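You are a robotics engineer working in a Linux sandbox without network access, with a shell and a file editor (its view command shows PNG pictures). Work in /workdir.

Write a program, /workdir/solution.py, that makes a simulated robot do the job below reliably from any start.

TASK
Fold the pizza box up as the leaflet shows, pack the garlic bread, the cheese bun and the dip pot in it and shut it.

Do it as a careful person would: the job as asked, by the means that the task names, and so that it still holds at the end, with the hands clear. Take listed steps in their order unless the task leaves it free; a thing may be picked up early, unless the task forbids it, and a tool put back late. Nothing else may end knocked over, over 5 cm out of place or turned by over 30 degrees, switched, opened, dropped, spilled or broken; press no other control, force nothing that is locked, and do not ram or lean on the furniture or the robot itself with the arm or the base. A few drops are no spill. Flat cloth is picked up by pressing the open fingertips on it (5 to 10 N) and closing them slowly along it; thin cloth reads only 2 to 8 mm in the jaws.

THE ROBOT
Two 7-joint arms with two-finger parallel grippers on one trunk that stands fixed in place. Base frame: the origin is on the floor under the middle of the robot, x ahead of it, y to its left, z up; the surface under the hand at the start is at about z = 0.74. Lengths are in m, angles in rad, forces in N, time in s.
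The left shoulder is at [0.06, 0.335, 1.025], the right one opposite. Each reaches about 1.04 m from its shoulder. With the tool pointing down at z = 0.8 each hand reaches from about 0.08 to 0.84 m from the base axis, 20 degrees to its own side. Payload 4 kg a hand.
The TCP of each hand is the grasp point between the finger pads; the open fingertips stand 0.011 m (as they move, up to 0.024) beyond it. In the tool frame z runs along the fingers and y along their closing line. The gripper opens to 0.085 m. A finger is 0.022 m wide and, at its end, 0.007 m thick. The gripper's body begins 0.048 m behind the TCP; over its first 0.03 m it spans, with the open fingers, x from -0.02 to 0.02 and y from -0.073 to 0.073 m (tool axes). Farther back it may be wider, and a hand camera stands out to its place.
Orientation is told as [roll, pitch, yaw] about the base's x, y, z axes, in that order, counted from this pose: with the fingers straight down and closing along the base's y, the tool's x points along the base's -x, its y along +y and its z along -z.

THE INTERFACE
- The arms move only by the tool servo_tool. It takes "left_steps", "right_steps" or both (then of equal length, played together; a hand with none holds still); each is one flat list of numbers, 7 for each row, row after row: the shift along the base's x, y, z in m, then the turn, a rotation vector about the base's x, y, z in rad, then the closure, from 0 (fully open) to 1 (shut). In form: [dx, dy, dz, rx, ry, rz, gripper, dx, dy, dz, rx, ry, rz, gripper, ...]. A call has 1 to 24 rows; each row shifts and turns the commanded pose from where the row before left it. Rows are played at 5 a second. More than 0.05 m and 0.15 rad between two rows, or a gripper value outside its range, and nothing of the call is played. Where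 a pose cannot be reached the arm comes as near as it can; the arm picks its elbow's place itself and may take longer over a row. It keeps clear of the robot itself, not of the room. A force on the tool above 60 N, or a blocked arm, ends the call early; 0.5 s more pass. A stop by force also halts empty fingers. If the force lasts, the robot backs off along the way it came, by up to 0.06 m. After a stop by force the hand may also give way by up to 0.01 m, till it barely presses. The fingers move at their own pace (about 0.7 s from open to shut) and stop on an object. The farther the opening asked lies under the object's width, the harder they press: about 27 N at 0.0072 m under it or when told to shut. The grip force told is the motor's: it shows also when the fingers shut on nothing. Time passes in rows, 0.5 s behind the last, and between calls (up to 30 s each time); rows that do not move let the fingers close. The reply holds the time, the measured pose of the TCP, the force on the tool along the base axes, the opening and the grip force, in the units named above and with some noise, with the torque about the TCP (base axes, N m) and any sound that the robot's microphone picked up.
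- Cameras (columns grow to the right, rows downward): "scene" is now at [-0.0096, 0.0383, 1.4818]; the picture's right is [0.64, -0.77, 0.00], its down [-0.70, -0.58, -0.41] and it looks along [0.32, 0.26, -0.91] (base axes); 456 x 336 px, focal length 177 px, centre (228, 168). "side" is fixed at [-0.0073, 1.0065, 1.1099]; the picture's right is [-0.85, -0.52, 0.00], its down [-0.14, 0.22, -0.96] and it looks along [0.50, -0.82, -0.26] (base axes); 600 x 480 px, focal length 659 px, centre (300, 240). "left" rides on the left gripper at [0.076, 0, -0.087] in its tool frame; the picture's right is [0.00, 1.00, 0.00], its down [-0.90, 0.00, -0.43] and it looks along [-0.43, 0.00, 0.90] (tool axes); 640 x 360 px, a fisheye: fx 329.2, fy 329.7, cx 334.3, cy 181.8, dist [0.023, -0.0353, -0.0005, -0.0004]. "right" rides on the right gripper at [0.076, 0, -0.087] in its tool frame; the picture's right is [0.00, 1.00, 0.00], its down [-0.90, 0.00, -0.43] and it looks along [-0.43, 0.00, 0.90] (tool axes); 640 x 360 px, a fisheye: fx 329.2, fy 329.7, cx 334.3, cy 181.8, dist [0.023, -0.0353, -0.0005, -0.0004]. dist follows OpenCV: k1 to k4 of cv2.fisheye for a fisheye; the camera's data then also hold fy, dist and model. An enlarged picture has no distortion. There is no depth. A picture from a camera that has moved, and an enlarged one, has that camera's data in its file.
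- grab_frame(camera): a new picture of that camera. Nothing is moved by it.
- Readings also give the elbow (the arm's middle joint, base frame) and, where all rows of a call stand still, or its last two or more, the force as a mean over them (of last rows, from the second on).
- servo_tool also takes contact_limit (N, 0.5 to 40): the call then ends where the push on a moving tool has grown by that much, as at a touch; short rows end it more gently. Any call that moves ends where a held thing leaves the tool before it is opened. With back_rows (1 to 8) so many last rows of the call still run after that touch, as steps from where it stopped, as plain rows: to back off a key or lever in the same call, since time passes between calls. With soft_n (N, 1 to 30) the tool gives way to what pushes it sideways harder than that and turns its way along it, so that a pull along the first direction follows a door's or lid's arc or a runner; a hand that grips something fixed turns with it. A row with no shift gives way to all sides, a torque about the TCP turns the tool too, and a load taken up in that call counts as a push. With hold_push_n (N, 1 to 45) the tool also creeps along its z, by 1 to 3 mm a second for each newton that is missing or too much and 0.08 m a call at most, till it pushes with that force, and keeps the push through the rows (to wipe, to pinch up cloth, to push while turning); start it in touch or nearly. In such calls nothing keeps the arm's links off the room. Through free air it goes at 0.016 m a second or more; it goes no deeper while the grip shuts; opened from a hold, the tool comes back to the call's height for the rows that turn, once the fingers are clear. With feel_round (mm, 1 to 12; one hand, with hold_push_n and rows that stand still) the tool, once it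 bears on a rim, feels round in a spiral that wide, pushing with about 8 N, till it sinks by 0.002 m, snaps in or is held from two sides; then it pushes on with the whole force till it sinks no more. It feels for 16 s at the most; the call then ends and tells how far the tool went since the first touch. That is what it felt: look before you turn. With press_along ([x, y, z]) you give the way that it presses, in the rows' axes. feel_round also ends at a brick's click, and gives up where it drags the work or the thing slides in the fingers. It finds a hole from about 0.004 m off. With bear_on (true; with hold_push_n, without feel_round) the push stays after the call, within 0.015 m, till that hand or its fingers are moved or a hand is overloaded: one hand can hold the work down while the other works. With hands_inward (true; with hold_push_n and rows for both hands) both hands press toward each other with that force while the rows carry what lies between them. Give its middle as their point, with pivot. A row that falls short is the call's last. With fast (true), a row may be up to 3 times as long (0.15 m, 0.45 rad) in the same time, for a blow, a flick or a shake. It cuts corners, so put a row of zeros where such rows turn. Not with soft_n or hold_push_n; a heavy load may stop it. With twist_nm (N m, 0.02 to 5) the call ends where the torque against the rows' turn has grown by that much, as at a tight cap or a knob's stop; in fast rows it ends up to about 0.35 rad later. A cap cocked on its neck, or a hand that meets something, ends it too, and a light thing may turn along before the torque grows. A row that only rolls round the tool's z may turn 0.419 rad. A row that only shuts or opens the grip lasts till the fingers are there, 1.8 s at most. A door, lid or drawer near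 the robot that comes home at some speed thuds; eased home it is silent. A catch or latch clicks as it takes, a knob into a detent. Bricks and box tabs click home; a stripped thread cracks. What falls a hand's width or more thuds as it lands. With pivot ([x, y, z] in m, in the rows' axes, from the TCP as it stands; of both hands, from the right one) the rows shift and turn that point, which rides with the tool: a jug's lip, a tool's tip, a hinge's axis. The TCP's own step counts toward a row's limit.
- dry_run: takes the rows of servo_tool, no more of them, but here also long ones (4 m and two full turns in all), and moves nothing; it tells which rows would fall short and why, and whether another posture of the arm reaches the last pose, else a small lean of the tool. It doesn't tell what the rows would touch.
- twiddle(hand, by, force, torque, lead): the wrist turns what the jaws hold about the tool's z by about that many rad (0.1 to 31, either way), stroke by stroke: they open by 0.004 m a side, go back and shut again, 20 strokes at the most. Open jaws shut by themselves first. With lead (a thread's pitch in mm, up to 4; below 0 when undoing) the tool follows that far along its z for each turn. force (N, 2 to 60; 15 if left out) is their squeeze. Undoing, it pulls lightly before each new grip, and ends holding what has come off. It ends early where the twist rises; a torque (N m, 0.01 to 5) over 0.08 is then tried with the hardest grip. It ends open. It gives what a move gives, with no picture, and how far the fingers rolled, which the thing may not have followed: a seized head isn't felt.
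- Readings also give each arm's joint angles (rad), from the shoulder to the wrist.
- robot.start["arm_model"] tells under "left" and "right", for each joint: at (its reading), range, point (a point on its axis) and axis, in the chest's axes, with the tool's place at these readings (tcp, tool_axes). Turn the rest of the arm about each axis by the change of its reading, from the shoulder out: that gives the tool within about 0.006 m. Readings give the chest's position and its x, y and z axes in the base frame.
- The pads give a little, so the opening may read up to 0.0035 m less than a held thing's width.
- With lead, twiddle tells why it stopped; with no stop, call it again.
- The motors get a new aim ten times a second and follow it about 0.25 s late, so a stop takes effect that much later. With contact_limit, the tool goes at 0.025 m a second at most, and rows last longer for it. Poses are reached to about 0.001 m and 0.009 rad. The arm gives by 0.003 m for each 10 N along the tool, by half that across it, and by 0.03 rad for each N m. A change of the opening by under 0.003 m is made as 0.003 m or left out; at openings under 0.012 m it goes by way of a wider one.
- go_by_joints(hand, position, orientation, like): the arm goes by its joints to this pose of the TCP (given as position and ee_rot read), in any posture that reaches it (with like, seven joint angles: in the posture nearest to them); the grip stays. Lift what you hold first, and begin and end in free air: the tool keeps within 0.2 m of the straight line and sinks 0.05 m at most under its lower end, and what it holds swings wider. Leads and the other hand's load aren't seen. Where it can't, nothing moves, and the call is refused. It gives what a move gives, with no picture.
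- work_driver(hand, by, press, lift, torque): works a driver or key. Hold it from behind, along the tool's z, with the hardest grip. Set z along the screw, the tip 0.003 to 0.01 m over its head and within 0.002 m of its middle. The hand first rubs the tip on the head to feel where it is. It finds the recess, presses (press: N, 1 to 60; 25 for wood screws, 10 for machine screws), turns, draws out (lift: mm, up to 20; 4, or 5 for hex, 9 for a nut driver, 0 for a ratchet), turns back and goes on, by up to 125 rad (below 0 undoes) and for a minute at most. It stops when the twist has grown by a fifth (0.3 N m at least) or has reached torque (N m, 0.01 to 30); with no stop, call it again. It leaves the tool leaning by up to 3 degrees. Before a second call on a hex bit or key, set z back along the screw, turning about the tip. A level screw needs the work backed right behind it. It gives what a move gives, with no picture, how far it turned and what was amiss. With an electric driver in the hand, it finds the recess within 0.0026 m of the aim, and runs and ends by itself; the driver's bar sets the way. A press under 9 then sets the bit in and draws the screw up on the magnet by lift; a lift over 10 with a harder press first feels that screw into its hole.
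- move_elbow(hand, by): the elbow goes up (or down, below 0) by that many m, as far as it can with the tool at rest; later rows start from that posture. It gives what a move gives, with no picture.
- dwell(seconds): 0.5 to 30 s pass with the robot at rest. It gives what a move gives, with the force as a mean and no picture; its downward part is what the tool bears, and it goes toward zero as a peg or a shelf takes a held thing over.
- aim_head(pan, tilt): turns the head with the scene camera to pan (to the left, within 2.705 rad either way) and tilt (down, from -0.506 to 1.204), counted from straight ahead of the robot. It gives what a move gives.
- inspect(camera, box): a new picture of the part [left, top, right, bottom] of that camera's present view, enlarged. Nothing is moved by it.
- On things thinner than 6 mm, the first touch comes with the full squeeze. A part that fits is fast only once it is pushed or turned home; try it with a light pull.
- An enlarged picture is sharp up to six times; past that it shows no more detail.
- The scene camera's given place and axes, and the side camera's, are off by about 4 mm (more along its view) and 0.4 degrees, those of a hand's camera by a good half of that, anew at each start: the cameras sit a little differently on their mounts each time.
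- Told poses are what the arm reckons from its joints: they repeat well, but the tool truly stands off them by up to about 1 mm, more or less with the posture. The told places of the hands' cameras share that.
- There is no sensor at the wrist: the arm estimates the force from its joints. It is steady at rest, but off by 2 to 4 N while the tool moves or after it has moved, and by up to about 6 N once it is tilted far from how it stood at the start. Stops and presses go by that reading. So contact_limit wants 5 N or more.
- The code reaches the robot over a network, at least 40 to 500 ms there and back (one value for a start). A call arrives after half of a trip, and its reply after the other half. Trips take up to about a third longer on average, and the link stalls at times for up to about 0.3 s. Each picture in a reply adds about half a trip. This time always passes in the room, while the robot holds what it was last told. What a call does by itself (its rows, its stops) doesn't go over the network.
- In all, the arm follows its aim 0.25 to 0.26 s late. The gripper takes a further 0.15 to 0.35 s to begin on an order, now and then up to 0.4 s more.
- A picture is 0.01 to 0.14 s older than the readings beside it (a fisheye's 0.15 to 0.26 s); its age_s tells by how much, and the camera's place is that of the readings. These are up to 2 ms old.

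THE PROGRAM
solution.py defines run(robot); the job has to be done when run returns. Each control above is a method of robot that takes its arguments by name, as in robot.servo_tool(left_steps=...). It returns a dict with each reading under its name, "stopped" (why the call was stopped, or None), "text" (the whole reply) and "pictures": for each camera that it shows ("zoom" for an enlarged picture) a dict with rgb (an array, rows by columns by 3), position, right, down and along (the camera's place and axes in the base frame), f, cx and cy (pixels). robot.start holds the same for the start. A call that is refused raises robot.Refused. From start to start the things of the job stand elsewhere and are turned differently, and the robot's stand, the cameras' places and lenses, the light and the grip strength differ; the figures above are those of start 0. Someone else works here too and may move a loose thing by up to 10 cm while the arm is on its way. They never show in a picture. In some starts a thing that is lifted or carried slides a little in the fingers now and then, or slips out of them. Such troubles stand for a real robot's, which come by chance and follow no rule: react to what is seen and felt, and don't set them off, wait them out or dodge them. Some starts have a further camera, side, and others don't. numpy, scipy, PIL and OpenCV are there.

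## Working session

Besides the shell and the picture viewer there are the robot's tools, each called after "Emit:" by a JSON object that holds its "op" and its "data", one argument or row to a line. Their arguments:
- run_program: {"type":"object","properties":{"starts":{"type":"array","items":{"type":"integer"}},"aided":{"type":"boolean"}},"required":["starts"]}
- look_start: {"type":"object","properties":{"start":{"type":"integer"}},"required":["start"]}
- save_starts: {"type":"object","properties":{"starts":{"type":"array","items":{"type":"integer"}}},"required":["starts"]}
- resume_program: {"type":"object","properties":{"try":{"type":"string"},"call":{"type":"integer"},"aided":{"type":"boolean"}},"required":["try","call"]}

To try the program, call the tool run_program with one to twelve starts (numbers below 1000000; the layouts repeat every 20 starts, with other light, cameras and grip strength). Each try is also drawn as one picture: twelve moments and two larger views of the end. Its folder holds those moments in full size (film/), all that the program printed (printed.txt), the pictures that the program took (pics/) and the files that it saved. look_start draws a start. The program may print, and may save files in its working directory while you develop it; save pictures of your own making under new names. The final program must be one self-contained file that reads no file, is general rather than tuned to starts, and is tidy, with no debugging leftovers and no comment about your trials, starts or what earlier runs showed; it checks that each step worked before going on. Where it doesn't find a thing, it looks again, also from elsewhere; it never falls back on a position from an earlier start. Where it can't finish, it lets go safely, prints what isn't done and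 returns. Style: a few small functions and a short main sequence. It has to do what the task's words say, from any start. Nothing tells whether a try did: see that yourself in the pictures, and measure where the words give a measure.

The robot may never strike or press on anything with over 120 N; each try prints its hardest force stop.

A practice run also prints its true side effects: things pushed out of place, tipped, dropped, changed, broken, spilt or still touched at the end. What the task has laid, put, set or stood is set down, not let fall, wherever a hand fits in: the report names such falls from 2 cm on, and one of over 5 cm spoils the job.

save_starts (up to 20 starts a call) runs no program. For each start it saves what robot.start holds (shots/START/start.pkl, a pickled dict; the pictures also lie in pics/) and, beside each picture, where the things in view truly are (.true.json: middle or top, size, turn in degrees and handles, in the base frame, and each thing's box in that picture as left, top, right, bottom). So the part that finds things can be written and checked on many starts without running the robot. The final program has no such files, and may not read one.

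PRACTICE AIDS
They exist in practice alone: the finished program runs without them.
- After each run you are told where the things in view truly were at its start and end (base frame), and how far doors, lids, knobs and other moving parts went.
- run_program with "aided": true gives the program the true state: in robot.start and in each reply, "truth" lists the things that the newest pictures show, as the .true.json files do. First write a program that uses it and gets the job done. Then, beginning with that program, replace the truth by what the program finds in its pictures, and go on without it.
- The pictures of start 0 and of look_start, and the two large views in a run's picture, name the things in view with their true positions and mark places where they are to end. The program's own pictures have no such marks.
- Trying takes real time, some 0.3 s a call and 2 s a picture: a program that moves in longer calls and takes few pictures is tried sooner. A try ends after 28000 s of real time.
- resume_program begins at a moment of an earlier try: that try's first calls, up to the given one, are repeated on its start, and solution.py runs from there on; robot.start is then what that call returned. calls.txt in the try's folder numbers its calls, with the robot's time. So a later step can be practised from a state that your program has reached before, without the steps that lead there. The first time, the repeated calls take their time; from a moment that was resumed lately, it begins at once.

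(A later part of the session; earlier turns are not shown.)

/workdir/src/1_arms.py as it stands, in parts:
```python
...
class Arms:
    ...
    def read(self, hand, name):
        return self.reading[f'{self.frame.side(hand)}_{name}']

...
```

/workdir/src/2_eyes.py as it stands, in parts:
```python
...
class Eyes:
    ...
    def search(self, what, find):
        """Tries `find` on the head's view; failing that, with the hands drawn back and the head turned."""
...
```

Emit:
{"op": "run_program", "data": {
  "starts": [100,103,104,109,110]
}}

```text
start 100: the program ran to its end; ended at 946 s after 442 calls; force stops 0; side effects: none; picture: runs/080_start100/film.png
truly, at the start (base frame, m): pizza box middle [0.465, 0.181, 0.741], turned -19.0 degrees; garlic bread middle [0.288, 0.276, 0.751], turned -94.0 degrees; pizza box inside top [0.466, 0.183, 0.743], turned -19.0 degrees; cheese bun middle [0.244, 0.143, 0.753], turned -46.0 degrees; dip pot middle [0.306, -0.037, 0.753], turned 166.0 degrees; pizza box lid flap middle [0.569, 0.481, 0.741], turned to 0.0 degrees (shut 90.0, open 0.0); pizza box left lid wing middle [0.446, 0.42, 0.741], turned to 0.0 degrees (shut 90.0, open 0.0); pizza box inner wall middle [0.411, 0.025, 0.741], turned to 0.0 degrees (shut 90.0, open 0.0); pizza box wall top middle [0.42, 0.051, 0.741], turned to -0.0 degrees (shut 90.0, open 0.0); pizza box front wall middle [0.429, 0.077, 0.741], turned to -0.0 degrees (shut 90.0, open 0.0); pizza box lid middle [0.536, 0.386, 0.741], turned to 0.0 degrees (shut 90.0, open 0.0); pizza box left front ear middle [0.329, 0.109, 0.741], turned to -0.0 degrees (shut 90.0, open 0.0); pizza box right front ear middle [0.528, 0.041, 0.741], turned to -0.0 degrees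 (shut 90.0, open 0.0); pizza box left back ear middle [0.401, 0.32, 0.741], turned to 0.0 degrees (shut 90.0, open 0.0); pizza box right lid wing middle [0.627, 0.358, 0.741], turned to 0.0 degrees (shut 90.0, open 0.0); pizza box left side middle [0.365, 0.216, 0.741], turned to 0.0 degrees (shut 90.0, open 0.0)
truly, at the end (base frame, m): pizza box middle [0.419, -0.085, 0.741], turned -1.0 degrees; garlic bread middle [0.423, -0.037, 0.754], turned 0.0 degrees; pizza box inside top [0.419, -0.083, 0.743], turned -1.0 degrees; cheese bun middle [0.383, -0.11, 0.756], turned -46.0 degrees; dip pot middle [0.454, -0.111, 0.756], turned 168.0 degrees; pizza box wall top middle [0.418, -0.169, 0.789], turned to 91.6 degrees (shut 90.0, open 0.0); pizza box front wall middle [0.417, -0.172, 0.766], turned to 89.4 degrees (shut 90.0, open 0.0); pizza box inner wall middle [0.418, -0.165, 0.766], turned to 87.6 degrees (shut 90.0, open 0.0); pizza box lid flap middle [0.418, -0.16, 0.77], turned to 86.9 degrees (shut 90.0, open 0.0); pizza box left front ear middle [0.365, -0.168, 0.766], turned to 89.6 degrees (shut 90.0, open 0.0); pizza box right front ear middle [0.469, -0.169, 0.765], turned to 89.6 degrees (shut 90.0, open 0.0); pizza box lid middle [0.419, -0.078, 0.789], turned to 92.7 degrees (shut 90.0, open 0.0); pizza box left lid wing middle [0.343, -0.08, 0.771], turned to 95.3 degrees (shut 90.0, open 0.0); pizza box left side middle [0.337, -0.084, 0.766], turned to 89.6 degrees (shut 90.0, open 0.0); pizza box right lid wing middle [0.493, -0.082, 0.771], turned to 96.7 degrees (shut 90.0, open 0.0); pizza box right side middle [0.5, -0.086, 0.766], turned to 90.7 degrees (shut 90.0, open 0.0)
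truly, parts that move: pizza box lid flap turns from 90 (shut) to 0 (open) degrees: 0 at the start, 0 to 119.2 on the way, 86.9 at the end; pizza box left lid wing turns from 90 (shut) to 0 (open) degrees: 0 at the start, 0 to 163 on the way, 95.3 at the end; pizza box inner wall turns from 90 (shut) to 0 (open) degrees: 0 at the start, 0 to 109.3 on the way, 87.6 at the end; pizza box wall top turns from 90 (shut) to 0 (open) degrees: -0 at the start, -0 to 98.4 on the way, 91.6 at the end; pizza box front wall turns from 90 (shut) to 0 (open) degrees: -0 at the start, -0 to 90.6 on the way, 89.4 at the end; pizza box lid turns from 90 (shut) to 0 (open) degrees: 0 at the start, -0.9 to 92.7 on the way, 92.7 at the end; pizza box left front ear turns from 90 (shut) to 0 (open) degrees: -0 at the start, -51.3 to 155 on the way, 89.6 at the end; pizza box right front ear turns from 90 (shut) to 0 (open) degrees: -0 at the start, -68.2 to 154.3 on the way, 89.6 at the end
The box is folded, packed and shut.

start 103: the program ran to its end; ended at 880 s after 441 calls; force stops 0; side effects: none; picture: runs/080_start103/film.png
truly, at the start (base frame, m): pizza box middle [0.485, -0.042, 0.741], turned -161.0 degrees; garlic bread middle [0.404, 0.215, 0.751], turned -82.0 degrees; pizza box inside top [0.485, -0.044, 0.743], turned -161.0 degrees; cheese bun middle [0.286, -0.094, 0.753], turned 84.0 degrees; dip pot middle [0.315, -0.179, 0.753], turned 63.0 degrees; pizza box right lid wing middle [0.466, -0.281, 0.741], turned to 0.0 degrees (shut 90.0, open 0.0); pizza box lid middle [0.555, -0.247, 0.741], turned to 0.0 degrees (shut 90.0, open 0.0); pizza box left front ear middle [0.548, 0.099, 0.741], turned to -0.0 degrees (shut 90.0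, open 0.0); pizza box right back ear middle [0.421, -0.181, 0.741], turned to 0.0 degrees (shut 90.0, open 0.0); pizza box inner wall middle [0.431, 0.114, 0.741], turned to 0.0 degrees (shut 90.0, open 0.0); pizza box back wall middle [0.521, -0.147, 0.741], turned to -0.0 degrees (shut 90.0, open 0.0); pizza box wall top middle [0.439, 0.089, 0.741], turned to -0.0 degrees (shut 90.0, open 0.0); pizza box front wall middle [0.448, 0.063, 0.741], turned to -0.0 degrees (shut 90.0, open 0.0); pizza box lid flap middle [0.588, -0.342, 0.741], turned to 0.0 degrees (shut 90.0, open 0.0); pizza box left lid wing middle [0.646, -0.218, 0.741], turned to 0.0 degrees (shut 90.0, open 0.0); pizza box left side middle [0.584, -0.008, 0.741], turned to 0.0 degrees (shut 90.0, open 0.0)
truly, at the end (base frame, m): pizza box middle [0.453, 0.099, 0.741], turned -178.0 degrees; garlic bread middle [0.46, 0.051, 0.754], turned -177.0 degrees; pizza box inside top [0.453, 0.098, 0.743], turned -178.0 degrees; cheese bun middle [0.419, 0.123, 0.756], turned 83.0 degrees; dip pot middle [0.491, 0.127, 0.756], turned 63.0 degrees; pizza box wall top middle [0.45, 0.183, 0.79], turned to 89.9 degrees (shut 90.0, open 0.0); pizza box front wall middle [0.45, 0.186, 0.766], turned to 89.4 degrees (shut 90.0, open 0.0); pizza box inner wall middle [0.45, 0.179, 0.766], turned to 89.2 degrees (shut 90.0, open 0.0); pizza box lid flap middle [0.45, 0.174, 0.77], turned to 86.9 degrees (shut 90.0, open 0.0); pizza box right front ear middle [0.398, 0.181, 0.766], turned to 89.6 degrees (shut 90.0, open 0.0); pizza box left front ear middle [0.502, 0.185, 0.765], turned to 89.6 degrees (shut 90.0, open 0.0); pizza box lid middle [0.454, 0.092, 0.789], turned to 92.7 degrees (shut 90.0, open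 0.0); pizza box right lid wing middle [0.378, 0.092, 0.771], turned to 94.1 degrees (shut 90.0, open 0.0); pizza box right side middle [0.372, 0.096, 0.766], turned to 89.2 degrees (shut 90.0, open 0.0); pizza box left lid wing middle [0.529, 0.098, 0.771], turned to 95.4 degrees (shut 90.0, open 0.0); pizza box left side middle [0.535, 0.102, 0.766], turned to 90.2 degrees (shut 90.0, open 0.0)
truly, parts that move: pizza box right lid wing turns from 90 (shut) to 0 (open) degrees: 0 at the start, 0 to 162 on the way, 94.1 at the end; pizza box lid turns from 90 (shut) to 0 (open) degrees: 0 at the start, -1 to 92.7 on the way, 92.7 at the end; pizza box left front ear turns from 90 (shut) to 0 (open) degrees: -0 at the start, -68.1 to 154.4 on the way, 89.6 at the end; pizza box right back ear turns from 90 (shut) to 0 (open) degrees: 0 at the start, -36.1 to 159.3 on the way, 89.4 at the end; pizza box inner wall turns from 90 (shut) to 0 (open) degrees: 0 at the start, 0 to 109.6 on the way, 89.2 at the end; pizza box back wall turns from 90 (shut) to 0 (open) degrees: -0 at the start, -0.1 to 90.7 on the way, 87.4 at the end; pizza box wall top turns from 90 (shut) to 0 (open) degrees: -0 at the start, -0 to 97.7 on the way, 89.9 at the end; pizza box front wall turns from 90 (shut) to 0 (open) degrees: -0 at the start, -0 to 90.6 on the way, 89.4 at the end
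The box is folded, packed and shut.

start 104: the program ran to its end; ended at 955 s after 454 calls; force stops 0; side effects: none; picture: runs/080_start104/film.png
truly, at the start (base frame, m): pizza box middle [0.573, 0.149, 0.741], turned 28.0 degrees; garlic bread middle [0.373, 0.185, 0.751], turned -73.0 degrees; pizza box inside top [0.572, 0.15, 0.743], turned 28.0 degrees; cheese bun middle [0.467, -0.105, 0.753], turned 22.0 degrees; dip pot middle [0.411, -0.246, 0.753], turned -47.0 degrees; pizza box lid middle [0.472, 0.34, 0.741], turned to 0.0 degrees (shut 90.0, open 0.0); pizza box left front ear middle [0.532, 0.0, 0.741], turned to -0.0 degrees (shut 90.0, open 0.0); pizza box left lid wing middle [0.386, 0.298, 0.741], turned to 0.0 degrees (shut 90.0, open 0.0); pizza box back wall middle [0.521, 0.247, 0.741], turned to -0.0 degrees (shut 90.0, open 0.0); pizza box left back ear middle [0.428, 0.197, 0.741], turned to 0.0 degrees (shut 90.0, open 0.0); pizza box lid flap middle [0.425, 0.429, 0.741], turned to 0.0 degrees (shut 90.0, open 0.0); pizza box right lid wing middle [0.555, 0.387, 0.741], turned to 0.0 degrees (shut 90.0, open 0.0); pizza box right back ear middle [0.614, 0.295, 0.741], turned to 0.0 degrees (shut 90.0, open 0.0); pizza box inner wall middle [0.65, 0.003, 0.741], turned to 0.0 degrees (shut 90.0, open 0.0); pizza box wall top middle [0.637, 0.026, 0.741], turned to -0.0 degrees (shut 90.0, open 0.0); pizza box left side middle [0.479, 0.099, 0.741], turned to 0.0 degrees (shut 90.0, open 0.0)
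truly, at the end (base frame, m): pizza box middle [0.492, -0.093, 0.741], turned 0.0 degrees; garlic bread middle [0.494, -0.045, 0.754], turned 1.0 degrees; pizza box inside top [0.492, -0.092, 0.743], turned 0.0 degrees; cheese bun middle [0.458, -0.119, 0.756], turned 22.0 degrees; dip pot middle [0.529, -0.118, 0.756], turned -47.0 degrees; pizza box wall top middle [0.493, -0.177, 0.79], turned to 89.3 degrees (shut 90.0, open 0.0); pizza box front wall middle [0.493, -0.18, 0.766], turned to 89.4 degrees (shut 90.0, open 0.0); pizza box inner wall middle [0.493, -0.173, 0.766], turned to 89.9 degrees (shut 90.0, open 0.0); pizza box lid flap middle [0.493, -0.169, 0.769], turned to 86.8 degrees (shut 90.0, open 0.0); pizza box right front ear middle [0.545, -0.176, 0.766], turned to 89.6 degrees (shut 90.0, open 0.0); pizza box left front ear middle [0.44, -0.177, 0.766], turned to 89.6 degrees (shut 90.0, open 0.0); pizza box lid middle [0.492, -0.086, 0.789], turned to 92.8 degrees (shut 90.0, open 0.0); pizza box right lid wing middle [0.567, -0.089, 0.771], turned to 96.0 degrees (shut 90.0, open 0.0); pizza box right side middle [0.574, -0.093, 0.766], turned to 89.2 degrees (shut 90.0, open 0.0); pizza box left lid wing middle [0.417, -0.09, 0.771], turned to 95.5 degrees (shut 90.0, open 0.0); pizza box left side middle [0.41, -0.094, 0.766], turned to 89.2 degrees (shut 90.0, open 0.0)
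truly, parts that move: pizza box lid turns from 90 (shut) to 0 (open) degrees: 0 at the start, -0.8 to 92.8 on the way, 92.8 at the end; pizza box left front ear turns from 90 (shut) to 0 (open) degrees: -0 at the start, -36.2 to 154 on the way, 89.6 at the end; pizza box left lid wing turns from 90 (shut) to 0 (open) degrees: 0 at the start, 0 to 163.6 on the way, 95.5 at the end; pizza box back wall turns from 90 (shut) to 0 (open) degrees: -0 at the start, -0.1 to 90.6 on the way, 87.4 at the end; pizza box left back ear turns from 90 (shut) to 0 (open) degrees: 0 at the start, -36.2 to 158.6 on the way, 89.4 at the end; pizza box lid flap turns from 90 (shut) to 0 (open) degrees: 0 at the start, 0 to 119.8 on the way, 86.8 at the end; pizza box right lid wing turns from 90 (shut) to 0 (open) degrees: 0 at the start, 0 to 164.5 on the way, 96 at the end; pizza box right back ear turns from 90 (shut) to 0 (open) degrees: 0 at the start, -41.4 to 158 on the way, 89.4 at the end
The box is folded, packed and shut.

start 109: the program ran to its end; ended at 1391 s after 592 calls; force stops 0; side effects: none; picture: runs/080_start109/film.png
truly, at the start (base frame, m): pizza box middle [0.588, -0.084, 0.741], turned -170.0 degrees; garlic bread middle [0.438, 0.129, 0.751], turned -83.0 degrees; pizza box inside top [0.588, -0.086, 0.743], turned -170.0 degrees; cheese bun middle [0.421, -0.037, 0.753], turned 175.0 degrees; dip pot middle [0.438, -0.249, 0.753], turned 177.0 degrees; pizza box right lid wing middle [0.532, -0.317, 0.741], turned to 0.0 degrees (shut 90.0, open 0.0); pizza box lid middle [0.626, -0.297, 0.741], turned to 0.0 degrees (shut 90.0, open 0.0); pizza box lid flap middle [0.644, -0.396, 0.741], turned to 0.0 degrees (shut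 90.0, open 0.0); pizza box right back ear middle [0.503, -0.211, 0.741], turned to 0.0 degrees (shut 90.0, open 0.0); pizza box inner wall middle [0.559, 0.078, 0.741], turned to 0.0 degrees (shut 90.0, open 0.0); pizza box wall top middle [0.563, 0.052, 0.741], turned to -0.0 degrees (shut 90.0, open 0.0); pizza box back wall middle [0.607, -0.193, 0.741], turned to -0.0 degrees (shut 90.0, open 0.0); pizza box front wall middle [0.568, 0.025, 0.741], turned to -0.0 degrees (shut 90.0, open 0.0); pizza box right front ear middle [0.464, 0.008, 0.741], turned to -0.0 degrees (shut 90.0, open 0.0); pizza box left lid wing middle [0.721, -0.283, 0.741], turned to 0.0 degrees (shut 90.0, open 0.0); pizza box left front ear middle [0.672, 0.045, 0.741], turned to -0.0 degrees (shut 90.0, open 0.0)
truly, at the end (base frame, m): pizza box middle [0.539, 0.084, 0.741], turned -180.0 degrees; garlic bread middle [0.542, 0.039, 0.754], turned -178.0 degrees; pizza box inside top [0.539, 0.082, 0.743], turned -180.0 degrees; cheese bun middle [0.504, 0.111, 0.756], turned 174.0 degrees; dip pot middle [0.575, 0.112, 0.756], turned 178.0 degrees; pizza box wall top middle [0.539, 0.168, 0.79], turned to 89.4 degrees (shut 90.0, open 0.0); pizza box front wall middle [0.539, 0.171, 0.766], turned to 89.4 degrees (shut 90.0, open 0.0); pizza box inner wall middle [0.539, 0.164, 0.766], turned to 89.7 degrees (shut 90.0, open 0.0); pizza box right front ear middle [0.486, 0.167, 0.766], turned to 89.6 degrees (shut 90.0, open 0.0); pizza box left front ear middle [0.591, 0.168, 0.766], turned to 89.6 degrees (shut 90.0, open 0.0); pizza box lid flap middle [0.539, 0.159, 0.767], turned to 86.2 degrees (shut 90.0, open 0.0); pizza box lid middle [0.539, 0.077, 0.788], turned to 93.5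 degrees (shut 90.0, open 0.0); pizza box right side middle [0.457, 0.084, 0.766], turned to 89.4 degrees (shut 90.0, open 0.0); pizza box left side middle [0.621, 0.085, 0.766], turned to 89.4 degrees (shut 90.0, open 0.0); pizza box left lid wing middle [0.614, 0.08, 0.77], turned to 97.0 degrees (shut 90.0, open 0.0); pizza box right lid wing middle [0.464, 0.079, 0.77], turned to 96.0 degrees (shut 90.0, open 0.0)
truly, parts that move: pizza box right lid wing turns from 90 (shut) to 0 (open) degrees: 0 at the start, 0 to 163.7 on the way, 96 at the end; pizza box lid turns from 90 (shut) to 0 (open) degrees: 0 at the start, -0.7 to 93.5 on the way, 93.5 at the end; pizza box lid flap turns from 90 (shut) to 0 (open) degrees: 0 at the start, 0 to 115.8 on the way, 86.2 at the end; pizza box right back ear turns from 90 (shut) to 0 (open) degrees: 0 at the start, -39.6 to 157.8 on the way, 89.5 at the end; pizza box inner wall turns from 90 (shut) to 0 (open) degrees: 0 at the start, 0 to 108.7 on the way, 89.7 at the end; pizza box wall top turns from 90 (shut) to 0 (open) degrees: -0 at the start, -0 to 98.3 on the way, 89.4 at the end; pizza box back wall turns from 90 (shut) to 0 (open) degrees: -0 at the start, -0.4 to 90.6 on the way, 87.5 at the end; pizza box front wall turns from 90 (shut) to 0 (open) degrees: -0 at the start, -0 to 90.6 on the way, 89.4 at the end
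The box is folded, packed and shut.

start 110: the program ran to its end; ended at 890 s after 441 calls; force stops 0; side effects: none; picture: runs/080_start110/film.png
truly, at the start (base frame, m): pizza box middle [0.626, -0.079, 0.741], turned -8.0 degrees; garlic bread middle [0.449, -0.06, 0.751], turned -124.0 degrees; pizza box inside top [0.627, -0.077, 0.743], turned -8.0 degrees; cheese bun middle [0.45, -0.186, 0.753], turned -156.0 degrees; dip pot middle [0.436, -0.271, 0.753], turned 24.0 degrees; pizza box inner wall middle [0.604, -0.242, 0.741], turned to 0.0 degrees (shut 90.0, open 0.0); pizza box wall top middle [0.608, -0.216, 0.741], turned to -0.0 degrees (shut 90.0, open 0.0); pizza box left back ear middle [0.536, 0.044, 0.741], turned to 0.0 degrees (shut 90.0, open 0.0); pizza box left lid wing middle [0.561, 0.151, 0.741], turned to 0.0 degrees (shut 90.0, open 0.0); pizza box left front ear middle [0.507, -0.176, 0.741], turned to -0.0 degrees (shut 90.0, open 0.0); pizza box front wall middle [0.612, -0.189, 0.741], turned to -0.0 degrees (shut 90.0, open 0.0); pizza box back wall middle [0.641, 0.031, 0.741], turned to -0.0 degrees (shut 90.0, open 0.0); pizza box lid middle [0.655, 0.136, 0.741], turned to 0.0 degrees (shut 90.0, open 0.0); pizza box left side middle [0.522, -0.065, 0.741], turned to 0.0 degrees (shut 90.0, open 0.0); pizza box right front ear middle [0.716, -0.204, 0.741], turned to -0.0 degrees (shut 90.0, open 0.0); pizza box lid flap middle [0.668, 0.236, 0.741], turned to 0.0 degrees (shut 90.0, open 0.0)
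truly, at the end (base frame, m): pizza box middle [0.541, -0.09, 0.741], turned -1.0 degrees; garlic bread middle [0.544, -0.042, 0.754], turned -2.0 degrees; pizza box inside top [0.541, -0.089, 0.743], turned -1.0 degrees; cheese bun middle [0.505, -0.114, 0.756], turned -155.0 degrees; dip pot middle [0.575, -0.116, 0.756], turned 53.0 degrees; pizza box wall top middle [0.539, -0.174, 0.79], turned to 89.2 degrees (shut 90.0, open 0.0); pizza box front wall middle [0.539, -0.177, 0.766], turned to 89.4 degrees (shut 90.0, open 0.0); pizza box inner wall middle [0.539, -0.17, 0.766], turned to 89.9 degrees (shut 90.0, open 0.0); pizza box lid flap middle [0.539, -0.166, 0.77], turned to 87.0 degrees (shut 90.0, open 0.0); pizza box right front ear middle [0.592, -0.175, 0.766], turned to 89.6 degrees (shut 90.0, open 0.0); pizza box left front ear middle [0.486, -0.172, 0.766], turned to 89.6 degrees (shut 90.0, open 0.0); pizza box lid middle [0.541, -0.083, 0.789], turned to 92.6 degrees (shut 90.0, open 0.0); pizza box right lid wing middle [0.617, -0.088, 0.771], turned to 94.4 degrees (shut 90.0, open 0.0); pizza box left lid wing middle [0.465, -0.085, 0.771], turned to 92.8 degrees (shut 90.0, open 0.0); pizza box right side middle [0.623, -0.092, 0.766], turned to 89.3 degrees (shut 90.0, open 0.0); pizza box left side middle [0.459, -0.088, 0.766], turned to 89.2 degrees (shut 90.0, open 0.0)
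truly, parts that move: pizza box inner wall turns from 90 (shut) to 0 (open) degrees: 0 at the start, 0 to 109.1 on the way, 89.9 at the end; pizza box wall top turns from 90 (shut) to 0 (open) degrees: -0 at the start, -0 to 98.3 on the way, 89.2 at the end; pizza box left back ear turns from 90 (shut) to 0 (open) degrees: 0 at the start, -33 to 156.3 on the way, 89.4 at the end; pizza box left lid wing turns from 90 (shut) to 0 (open) degrees: 0 at the start, 0 to 159.2 on the way, 92.8 at the end; pizza box left front ear turns from 90 (shut) to 0 (open) degrees: -0 at the start, -33 to 154.4 on the way, 89.6 at the end; pizza box front wall turns from 90 (shut) to 0 (open) degrees: -0 at the start, -0 to 90.7 on the way, 89.4 at the end; pizza box back wall turns from 90 (shut) to 0 (open) degrees: -0 at the start, -0.1 to 90.6 on the way, 87.4 at the end; pizza box lid turns from 90 (shut) to 0 (open) degrees: 0 at the start, -0.8 to 92.6 on the way, 92.6 at the end
The box is folded, packed and shut.
```

```bash
cd /workdir; head -5 runs/080_start109/calls.txt | cut -c1-200; python3 - <<'E'
import re
for d in ('080_start109','080_start110'):
    L=open(f'runs/{d}/calls.txt').read().split('\n'); out=[]; last=0
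    for i,l in enumerate(L):
        if 'inspect' in l and 'inspect' not in L[i+1]:
            n=int(re.search(r'\d+',l)[0]); out.append(f'{n}(+{n-last})'); last=n
    print(d,*out)
E
```

```text
1 3.3 s go_by_joints
2 6.7 s go_by_joints
3 7.8 s servo_tool
4 9.3 s aim_head
5 9.7 s grab_frame
080_start109 9(+9) 70(+61) 78(+8) 85(+7) 96(+11) 111(+15) 123(+12) 138(+15) 150(+12) 162(+12) 174(+12) 186(+12) 198(+12) 215(+17) 259(+44) 303(+44) 310(+7) 353(+43) 395(+42) 402(+7) 414(+12) 426(+12) 441(+15) 453(+12) 468(+15) 480(+12) 495(+15) 512(+17) 532(+20) 552(+20) 573(+21) 592(+19)
080_start110 9(+9) 69(+60) 76(+7) 83(+7) 94(+11) 109(+15) 121(+12) 136(+15) 148(+12) 160(+12) 172(+12) 184(+12) 196(+12) 213(+17) 242(+29) 249(+7) 261(+12) 273(+12) 288(+15) 300(+12) 315(+15) 327(+12) 342(+15) 359(+17) 379(+20) 401(+22) 422(+21) 441(+19)
```

View /workdir/runs/080_start109/film.png

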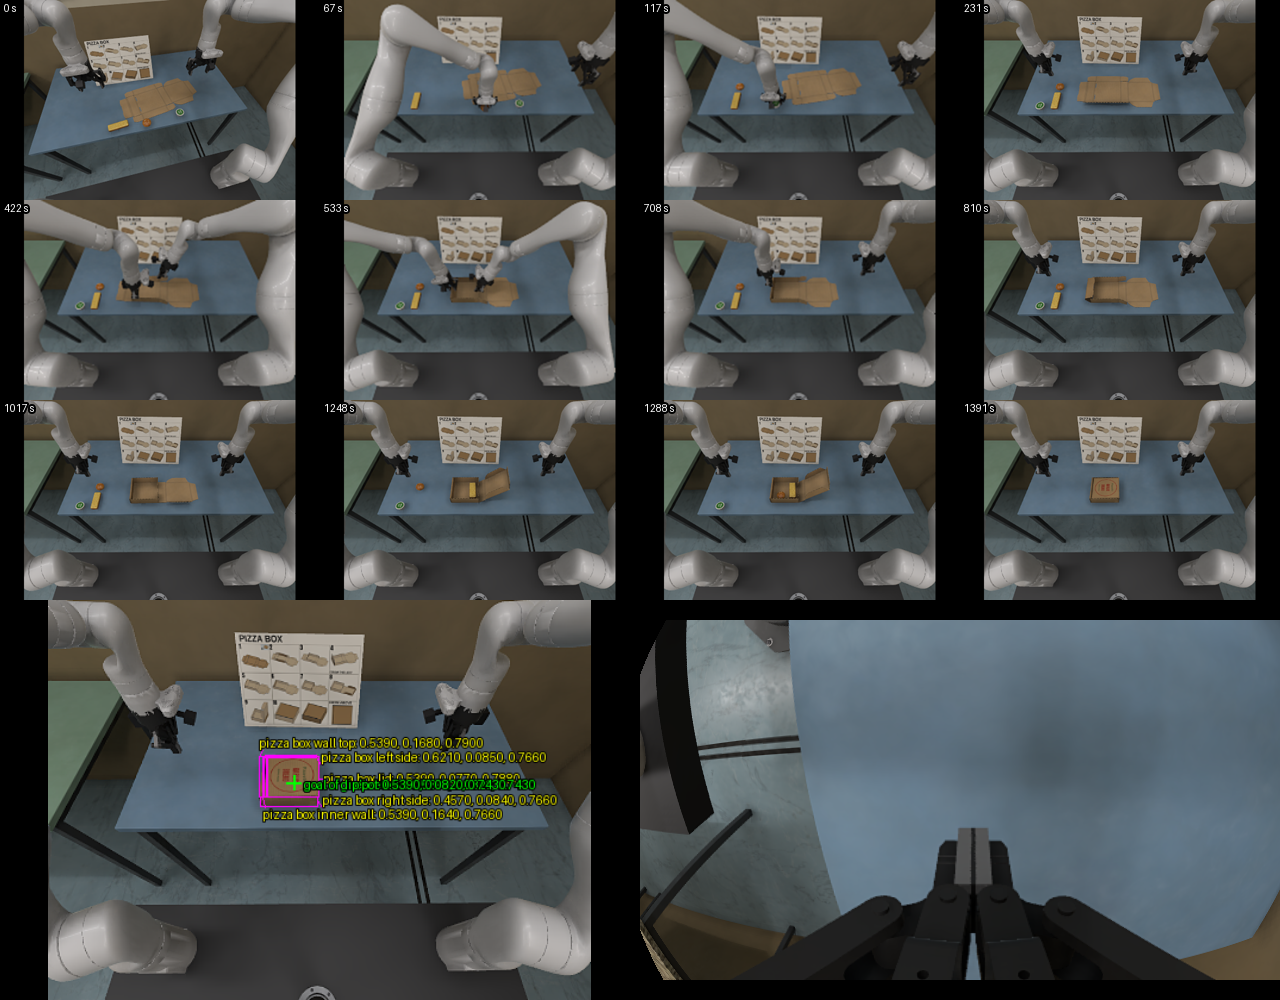

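```bash
cd /workdir && cmp solution.py dev/final_v1.py && echo same && wc -l solution.py && cat src/3_fold.py
```

```text
same
1092 solution.py
# ---------------------------------------------------------------- folding

def holder(hand, x, y, z=7):
    """Shut fingers that lean away from the other hand; at z = 7 they touch card that lies flat."""
    return at(x, y, z, INWARD[hand], (0, 25 * np.sign(INWARD[hand])))


@contextmanager
def held_down(arms, hand, start, spot, force=20):
    """Brings `hand` to `start` while the other one pins the box at `spot`; afterwards both leave."""
    other = OTHER[hand]
    pin = holder(other, *spot)
    arms.move({hand: [above(start), above(start, 8)], other: [above(pin), above(pin, 14)]})
    arms.move({hand: start, other: pin + arms.push(0, 0, -force)}, step=4)
    yield pin + arms.push(0, 0, -force)
    arms.move({hand: above(arms.pose(hand))}, step=15)
    arms.move({other: above(pin, 15)}, step=10)
    arms.retire()


@dataclass
class Flap:
    """A flap that turns about a level crease, and how the hands get at it."""
    name: str
    hand: str
    hinge: tuple        # the point of the crease where it is lifted
    out: tuple          # from the crease to the free edge
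    length: float
    yaw: float
    pin: tuple          # where the other hand holds the box, in line with the push
    dodge: float = 0    # shift along y that keeps the hands apart once the flap is up

    def pad(self, far, z, lean=4.5, opening=76, y=0):
        """The outer pad of the open hand, `far` out from the crease."""
        out = np.array(self.out)
        return pad_at(*(self.hinge + out * far + (0, y)), z, out, self.yaw, out * lean, opening)

    def push(self, arms, inward, down=0):
        return arms.push(*(-inward * np.array(self.out)), -down)


def drag_up(arms, flap, pin, force, final):
    """Presses a pad against the flap's edge and lifts the edge by friction, which starts the crease."""
    def edge(angle, press, slip=0):
        return flap.pad(*(flap.length * unit(angle) - (0, slip))) + flap.push(arms, press, angle == 0)

    def braced(press):
        return pin + flap.push(arms, -press)

    hand, other = flap.hand, OTHER[flap.hand]
    arms.move({hand: [edge(0, 0), edge(0, force)], other: [pin, braced(0.8 * force)]}, step=5)
    arc = [edge(a, force - 0.2 * max(0, a - 16), 0.05 * a) for a in range(4, final + 1, 4)]
    arms.move({hand: arc, other: braced(0.7 * force)}, rest=6)
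    arms.move({hand: [edge(final - 10, 8), edge(final - 18, 0), edge(final - 22, -8), flap.pad(flap.length + 6, 2)],
               other: [braced(7), braced(3), pin]}, step=6)


def lift_flap(arms, flap):
    """Lifts a flap off the table and bends it past upright; it springs back about half way."""
    def edge(angle, press):
        opening = np.interp(angle, [20, 65], [76, 40])
        return flap.pad(*(flap.length * unit(angle) - (0, 11)), opening=opening) + flap.push(arms, press)

    def face(angle, press):
        (cos, sin), r = unit(angle), 0.72 * flap.length
        y = np.interp(angle, [65, 110], [0, flap.dodge])
        pad = flap.pad(r * cos + 1.5 * sin, 1.5 + r * sin - 1.5 * cos, 4, 30, y)
        return pad + flap.push(arms, press * sin, -press * cos)

    hand, other = flap.hand, OTHER[flap.hand]
    with held_down(arms, hand, flap.pad(flap.length + 6, -1), flap.pin, 32) as pin:
        drag_up(arms, flap, pin, 20, 40)
        arc = ((17, 11), (25, 12), (35, 11), (45, 9), (55, 7), (65, 5))
        arms.move({hand: [flap.pad(flap.length, 2)] + [edge(*a) for a in arc],
                   other: [pin] + [pin + flap.push(arms, -0.7 * press) for _, press in arc]}, step=6)
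        arms.move({hand: [face(a, 4) for a in (75, 90, 105, 120)]}, step=8)
        arms.move({hand: [face(a, 0) for a in (105, 90, 70, 50)], other: pin}, step=15)


def overbend(arms, flap, start, force, final):
    """Bends a lifted flap over with the shut fingers, so that it springs back to about 0.58 of `final`."""
    out, r = np.array(flap.out), 0.75 * flap.length
    away = np.sign(INWARD[flap.hand])

    def fingers(angle, press=0):
        cos, sin = unit(angle)
        far = (flap.length if angle < 90 else r) * cos + 1.5 * sin + 7
        place = flap.hinge + out * far + (0, 1.25 * flap.dodge)
        return at(*place, 1.5 + r * sin - 1.5 * cos, flap.yaw) + flap.push(arms, press * sin, -press * cos)

    with held_down(arms, flap.hand, fingers(start), np.array(flap.pin) * (0.7, 1) - (0, 75 * away)):
        arms.move({flap.hand: [fingers(a, 3) for a in np.arange(start + 15, final, 15)] + [fingers(final, force)]}, step=8)
        arms.wait(5)
        arms.move({flap.hand: [fingers(a) for a in np.arange(final - 15, 55, -15)]}, step=15)


def swing_ear(arms, hand, side, final):
    """Swings an ear of an upright side wall round into the box, far enough that it springs back square."""
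    end = np.sign(INWARD[hand])

    def fingers(angle):
        cos, sin = unit(angle)
        along, normal = np.array([-side * sin, end * cos]), np.array([side * cos, end * sin])
        place = (side * 81.4, end * 83.3) + 40 * along + normal * (1.5 + np.abs(normal) @ (8, 11))
        return at(*place, 14, INWARD[hand])

    with held_down(arms, hand, fingers(-62), (-30 * side, -35) if hand == 'lid' else (0, 55)):
        arms.move({hand: [fingers(a) for a in [*np.arange(-45, final, 15), final]]}, step=12)
        arms.wait(4)
        arms.move({hand: [fingers(a) for a in [*np.arange(final - 20, 65, -20), 65]]}, step=15)


def raise_front(arms, final):
    """Lifts the far end of the front wall's three panels, then wedges under it and bends the wall upright."""
    end = Flap('top', 'front', (0, -135.5), (0, -1), 51.5, 0, (0, 62))
    wall = Flap('front', 'front', (0, -86.6), (0, -1), 100.4, 0, (0, 62))

    def under(angle, r, lean, opening=76):
        return wall.pad(*(r * unit(angle) + (0, 1.5)), lean, opening)

    with held_down(arms, 'front', end.pad(end.length + 6, -1), end.pin, 32) as pin:
        drag_up(arms, end, pin, 16, final)
        arms.move({'front': under(1, 104, 25)})
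        up = [(1, 94, 25), (15, 88, 28), (30, 86, 30), (45, 84, 25), (60, 82, 20),
              (75, 80, 20, 45), (90, 80, 20, 30), (103, 80, 20, 30)]
        arms.move({'front': [under(*u) for u in up], 'lid': pin + wall.push(arms, -3)}, step=6)
        arms.wait(3)
        arms.move({'front': [under(a, r, 20, 30) for a, r in ((80, 80), (60, 85), (45, 100), (45, 150))]}, step=10)


def roll_front(arms):
    """Rolls the wall top and the inner wall over the ears, and rocks the pinch till the tabs are past the floor."""
    def inner_pad(y, z, lean, opening=45):
        return pad_at(0, y, z, (0, 1), 0, (0, -lean), opening)

    def folding(angle):
        cos, sin = unit(angle)
        y, z, lean = -80.5 + 30 * sin + 1.5 * cos, 50 - 30 * cos + 1.5 * sin, 0.42 * angle
        return inner_pad(y, z, lean, (y + 89) / unit(lean)[0]) + arms.push(0, 0, -8 * sin)

    def pinch(lean, opening):
        return pad_at(0, -89, 15, (0, -1), 0, (0, -lean), opening)

    with held_down(arms, 'front', inner_pad(-170, 60, 25), (0, 62), 22):
        over = ((-140, 66, 25), (-115, 78, 25), (-92, 84, 28), (-75, 84, 30), (-62, 76, 35), (-54, 65, 38))
        arms.move({'front': [inner_pad(*o) for o in over]}, step=8)
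        for angle in (95, 85, 75, 60, 45, 30):
            arms.move({'front': folding(angle)}, step=5, swing=3, rest=2)
        for rock in [(14, 20), (18, 14), (10, 12), (16, 10), (5, 8)] + [(14, 2), (0, 2)] * 10:
            arms.move({'front': pinch(*rock)}, step=5, swing=3, rest=2)
            if arms.read('front', 'opening') < 0.0102:
                break
        arms.move({'front': pinch(0, 2)}, swing=3)
        arms.move({'front': [at(0, -83.3, 20, 0, opening=w) for w in (12, 12, 18, 18, 24)]}, rest=3)


def press_front(arms, x):
    """Presses the wall top, which clicks the tabs into their slots."""
    top = at(x, -83.3, 52, -90)
    arms.move({'front': [above(top), above(top, 62)]})
    arms.move({'front': top + arms.push(0, 0, -25)}, step=3, rest=3)
    arms.move({'front': above(top, 62)}, step=5)
    arms.retire(['front'])


def on_lid(back, lid, r, inside=0):
    """y and z of the point `r` along the lid from its crease, at these angles of the back wall and the lid."""
    return np.array([86.7, 1.5]) + 47.9 * unit(back) + r * unit(back + lid) + inside * unit(back + lid + 90)


def behind_lid(back):
    """Shut fingers behind the lid's far edge."""
    return at(0, *(on_lid(back, 0, 163, -1.5) + (11, -20)), 90, (0, 15))


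def raise_back(arms, flap_angle):
    """Lifts the lid by its flap, then pushes it from behind till the back wall has stood upright."""
    def on_flap(angle, opening, far=16):
        place = on_lid(angle, 0, 163.2) + far * unit(angle + flap_angle)
        return at(0, *place, 0, (0, 90 - flap_angle - 1.1 * angle), opening)

    pin = holder('front', 0, -40)
    arms.move({'lid': [on_flap(0, 30, 120), on_flap(0, 30)], 'front': [above(pin), above(pin, 15)]}, step=25)
    arms.move({'lid': on_flap(0, 0), 'front': pin + arms.push(0, 0, -22)}, step=5, rest=5)
    arms.move({'lid': [on_flap(a, 0) for a in (15, 30, 42)]}, step=12)
    arms.wait(3)
    arms.move({'lid': [on_flap(30, 0), on_flap(20, 0), on_flap(20, 30)]}, step=12, rest=4)
    clear = behind_lid(10) + at(0, 50, 0, 0)
    arms.move({'lid': [on_flap(20, 30, 80), above(clear, 200), clear]}, step=20)
    arms.move({'lid': [behind_lid(a) for a in range(10, 101, 10)]}, step=15)
    arms.wait(5)
    arms.move({'lid': [behind_lid(a) for a in range(90, 19, -10)] + [clear],
               'front': [pin + arms.push(0, 0, -22)] * 8 + [above(pin, 15)]}, step=15)
    arms.retire()


def shut_lid(arms):
    """Swings the lid over, tucks its flap behind the front wall and lowers it home."""
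    def on_wall(z):
        return at(0, -85, z, -270, (0, -33))

    def fingertip(lid, r, lean, opening):
        return pad_at(0, *on_lid(90, lid, r, -8.5), (0, -1), 0, (0, lean), opening)

    def astride(lid):
        """One finger on the lid and one behind the back wall, which takes the push on the flap."""
        back, top = np.array([88.2, 36]), on_lid(90, lid, 60, -1.5)
        y, z = back - top
        return at(0, *(back + top) / 2, 0, (0, np.degrees(np.arctan2(-z, y))), np.hypot(y, z))

    def tucking(lid, flap):
        tip = on_lid(90, lid, 163.2) + 39 * unit(90 + lid + flap) + 1.5 * unit(lid + flap)
        return at(0, *(tip - (11, 10)), -270)

    clear = behind_lid(10) + at(0, 50, 0, 0)
    arms.move({'front': [above(on_wall(130)) - at(0, 80, 0, 0), on_wall(130), on_wall(62)], 'lid': [above(clear, 160), clear]})
    arms.move({'front': on_wall(53) + arms.push(0, 0, -18)}, step=5)
    arms.move({'lid': [behind_lid(a) for a in range(10, 91, 10)]}, step=15)
    over = [at(0, *on_lid(90, 15, 135, -11), 45, (0, 25)), fingertip(25, 120, 35, 0), fingertip(35, 100, 45, 40)]
    arms.move({'lid': over}, step=10)
    arms.move({'lid': [astride(a) for a in (44, 54, 64)]}, step=6)
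    arms.move({'front': [on_wall(58), at(0, -135, 75, -270, (0, -20)), tucking(62, 42)]}, step=10)
    tuck = ((62, 60), (62, 75), (62, 90), (65, 100), (69, 103), (72, 103))
    arms.move({'lid': [astride(lid + 3) for lid, _ in tuck], 'front': [tucking(*t) for t in tuck]}, step=4)
    enter = ((78, -84), (81, -85), (85, -90))
    arms.move({'lid': [astride(lid) for lid, _ in enter], 'front': [at(0, y, 54, -270, (0, -5)) for _, y in enter]}, step=3)
    onto_lid = [at(0, y, z, -270) for y, z in ((-110, 110), (-60, 110), (-60, 75))]
    arms.move({'front': [at(0, -110, 75, -270, (0, -5)), *onto_lid]}, step=15)
    arms.move({'lid': astride(90), 'front': at(0, -60, 50.5, -270)}, step=3, rest=5)
    arms.move({'lid': above(astride(90), 120) + at(0, 30, 0, 0), 'front': at(0, -60, 120, -270)}, step=10)
    arms.retire()


def slide_path(start, goal):
    """Toward the robot and square first, then sideways."""
    way = goal.place - start.place
    way[2] = wrap(way[2])
    parts = [(t, 0, t) for t in (0, 0.25, 0.5, 0.75, 1)] + [(1, 0.5, 1), (1, 1, 1)]
    return [Frame(*(start.place + way * part)) for part in parts]


def slide_box(arms, goal, flat):
    """Drags the box under both hands to where `goal` lies; far apart they turn it best."""
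    start, spots = arms.frame, {'front': -72 if flat else -40, 'lid': 280 if flat else 216}
    pins = {hand: holder(hand, 0, y, 1) for hand, y in spots.items()}
    arms.move({hand: [above(pin, 120), above(pin, 14)] for hand, pin in pins.items()})
    arms.move(pins, step=4)
    paths = {hand: [] for hand in spots}
    for frame in slide_path(start, goal):
        spin = wrap(frame.place[2] - start.place[2]) * start.mirror
        for hand, pin in pins.items():
            lean = turn([0, 0, spin])[:2, :2] @ pin[4:6]
            paths[hand].append(at(*start.from_base(frame.to_base(pin[:3])), pin[3] + spin, lean))
    arms.move(paths, step=10)
    arms.frame = goal
    arms.retire()
```

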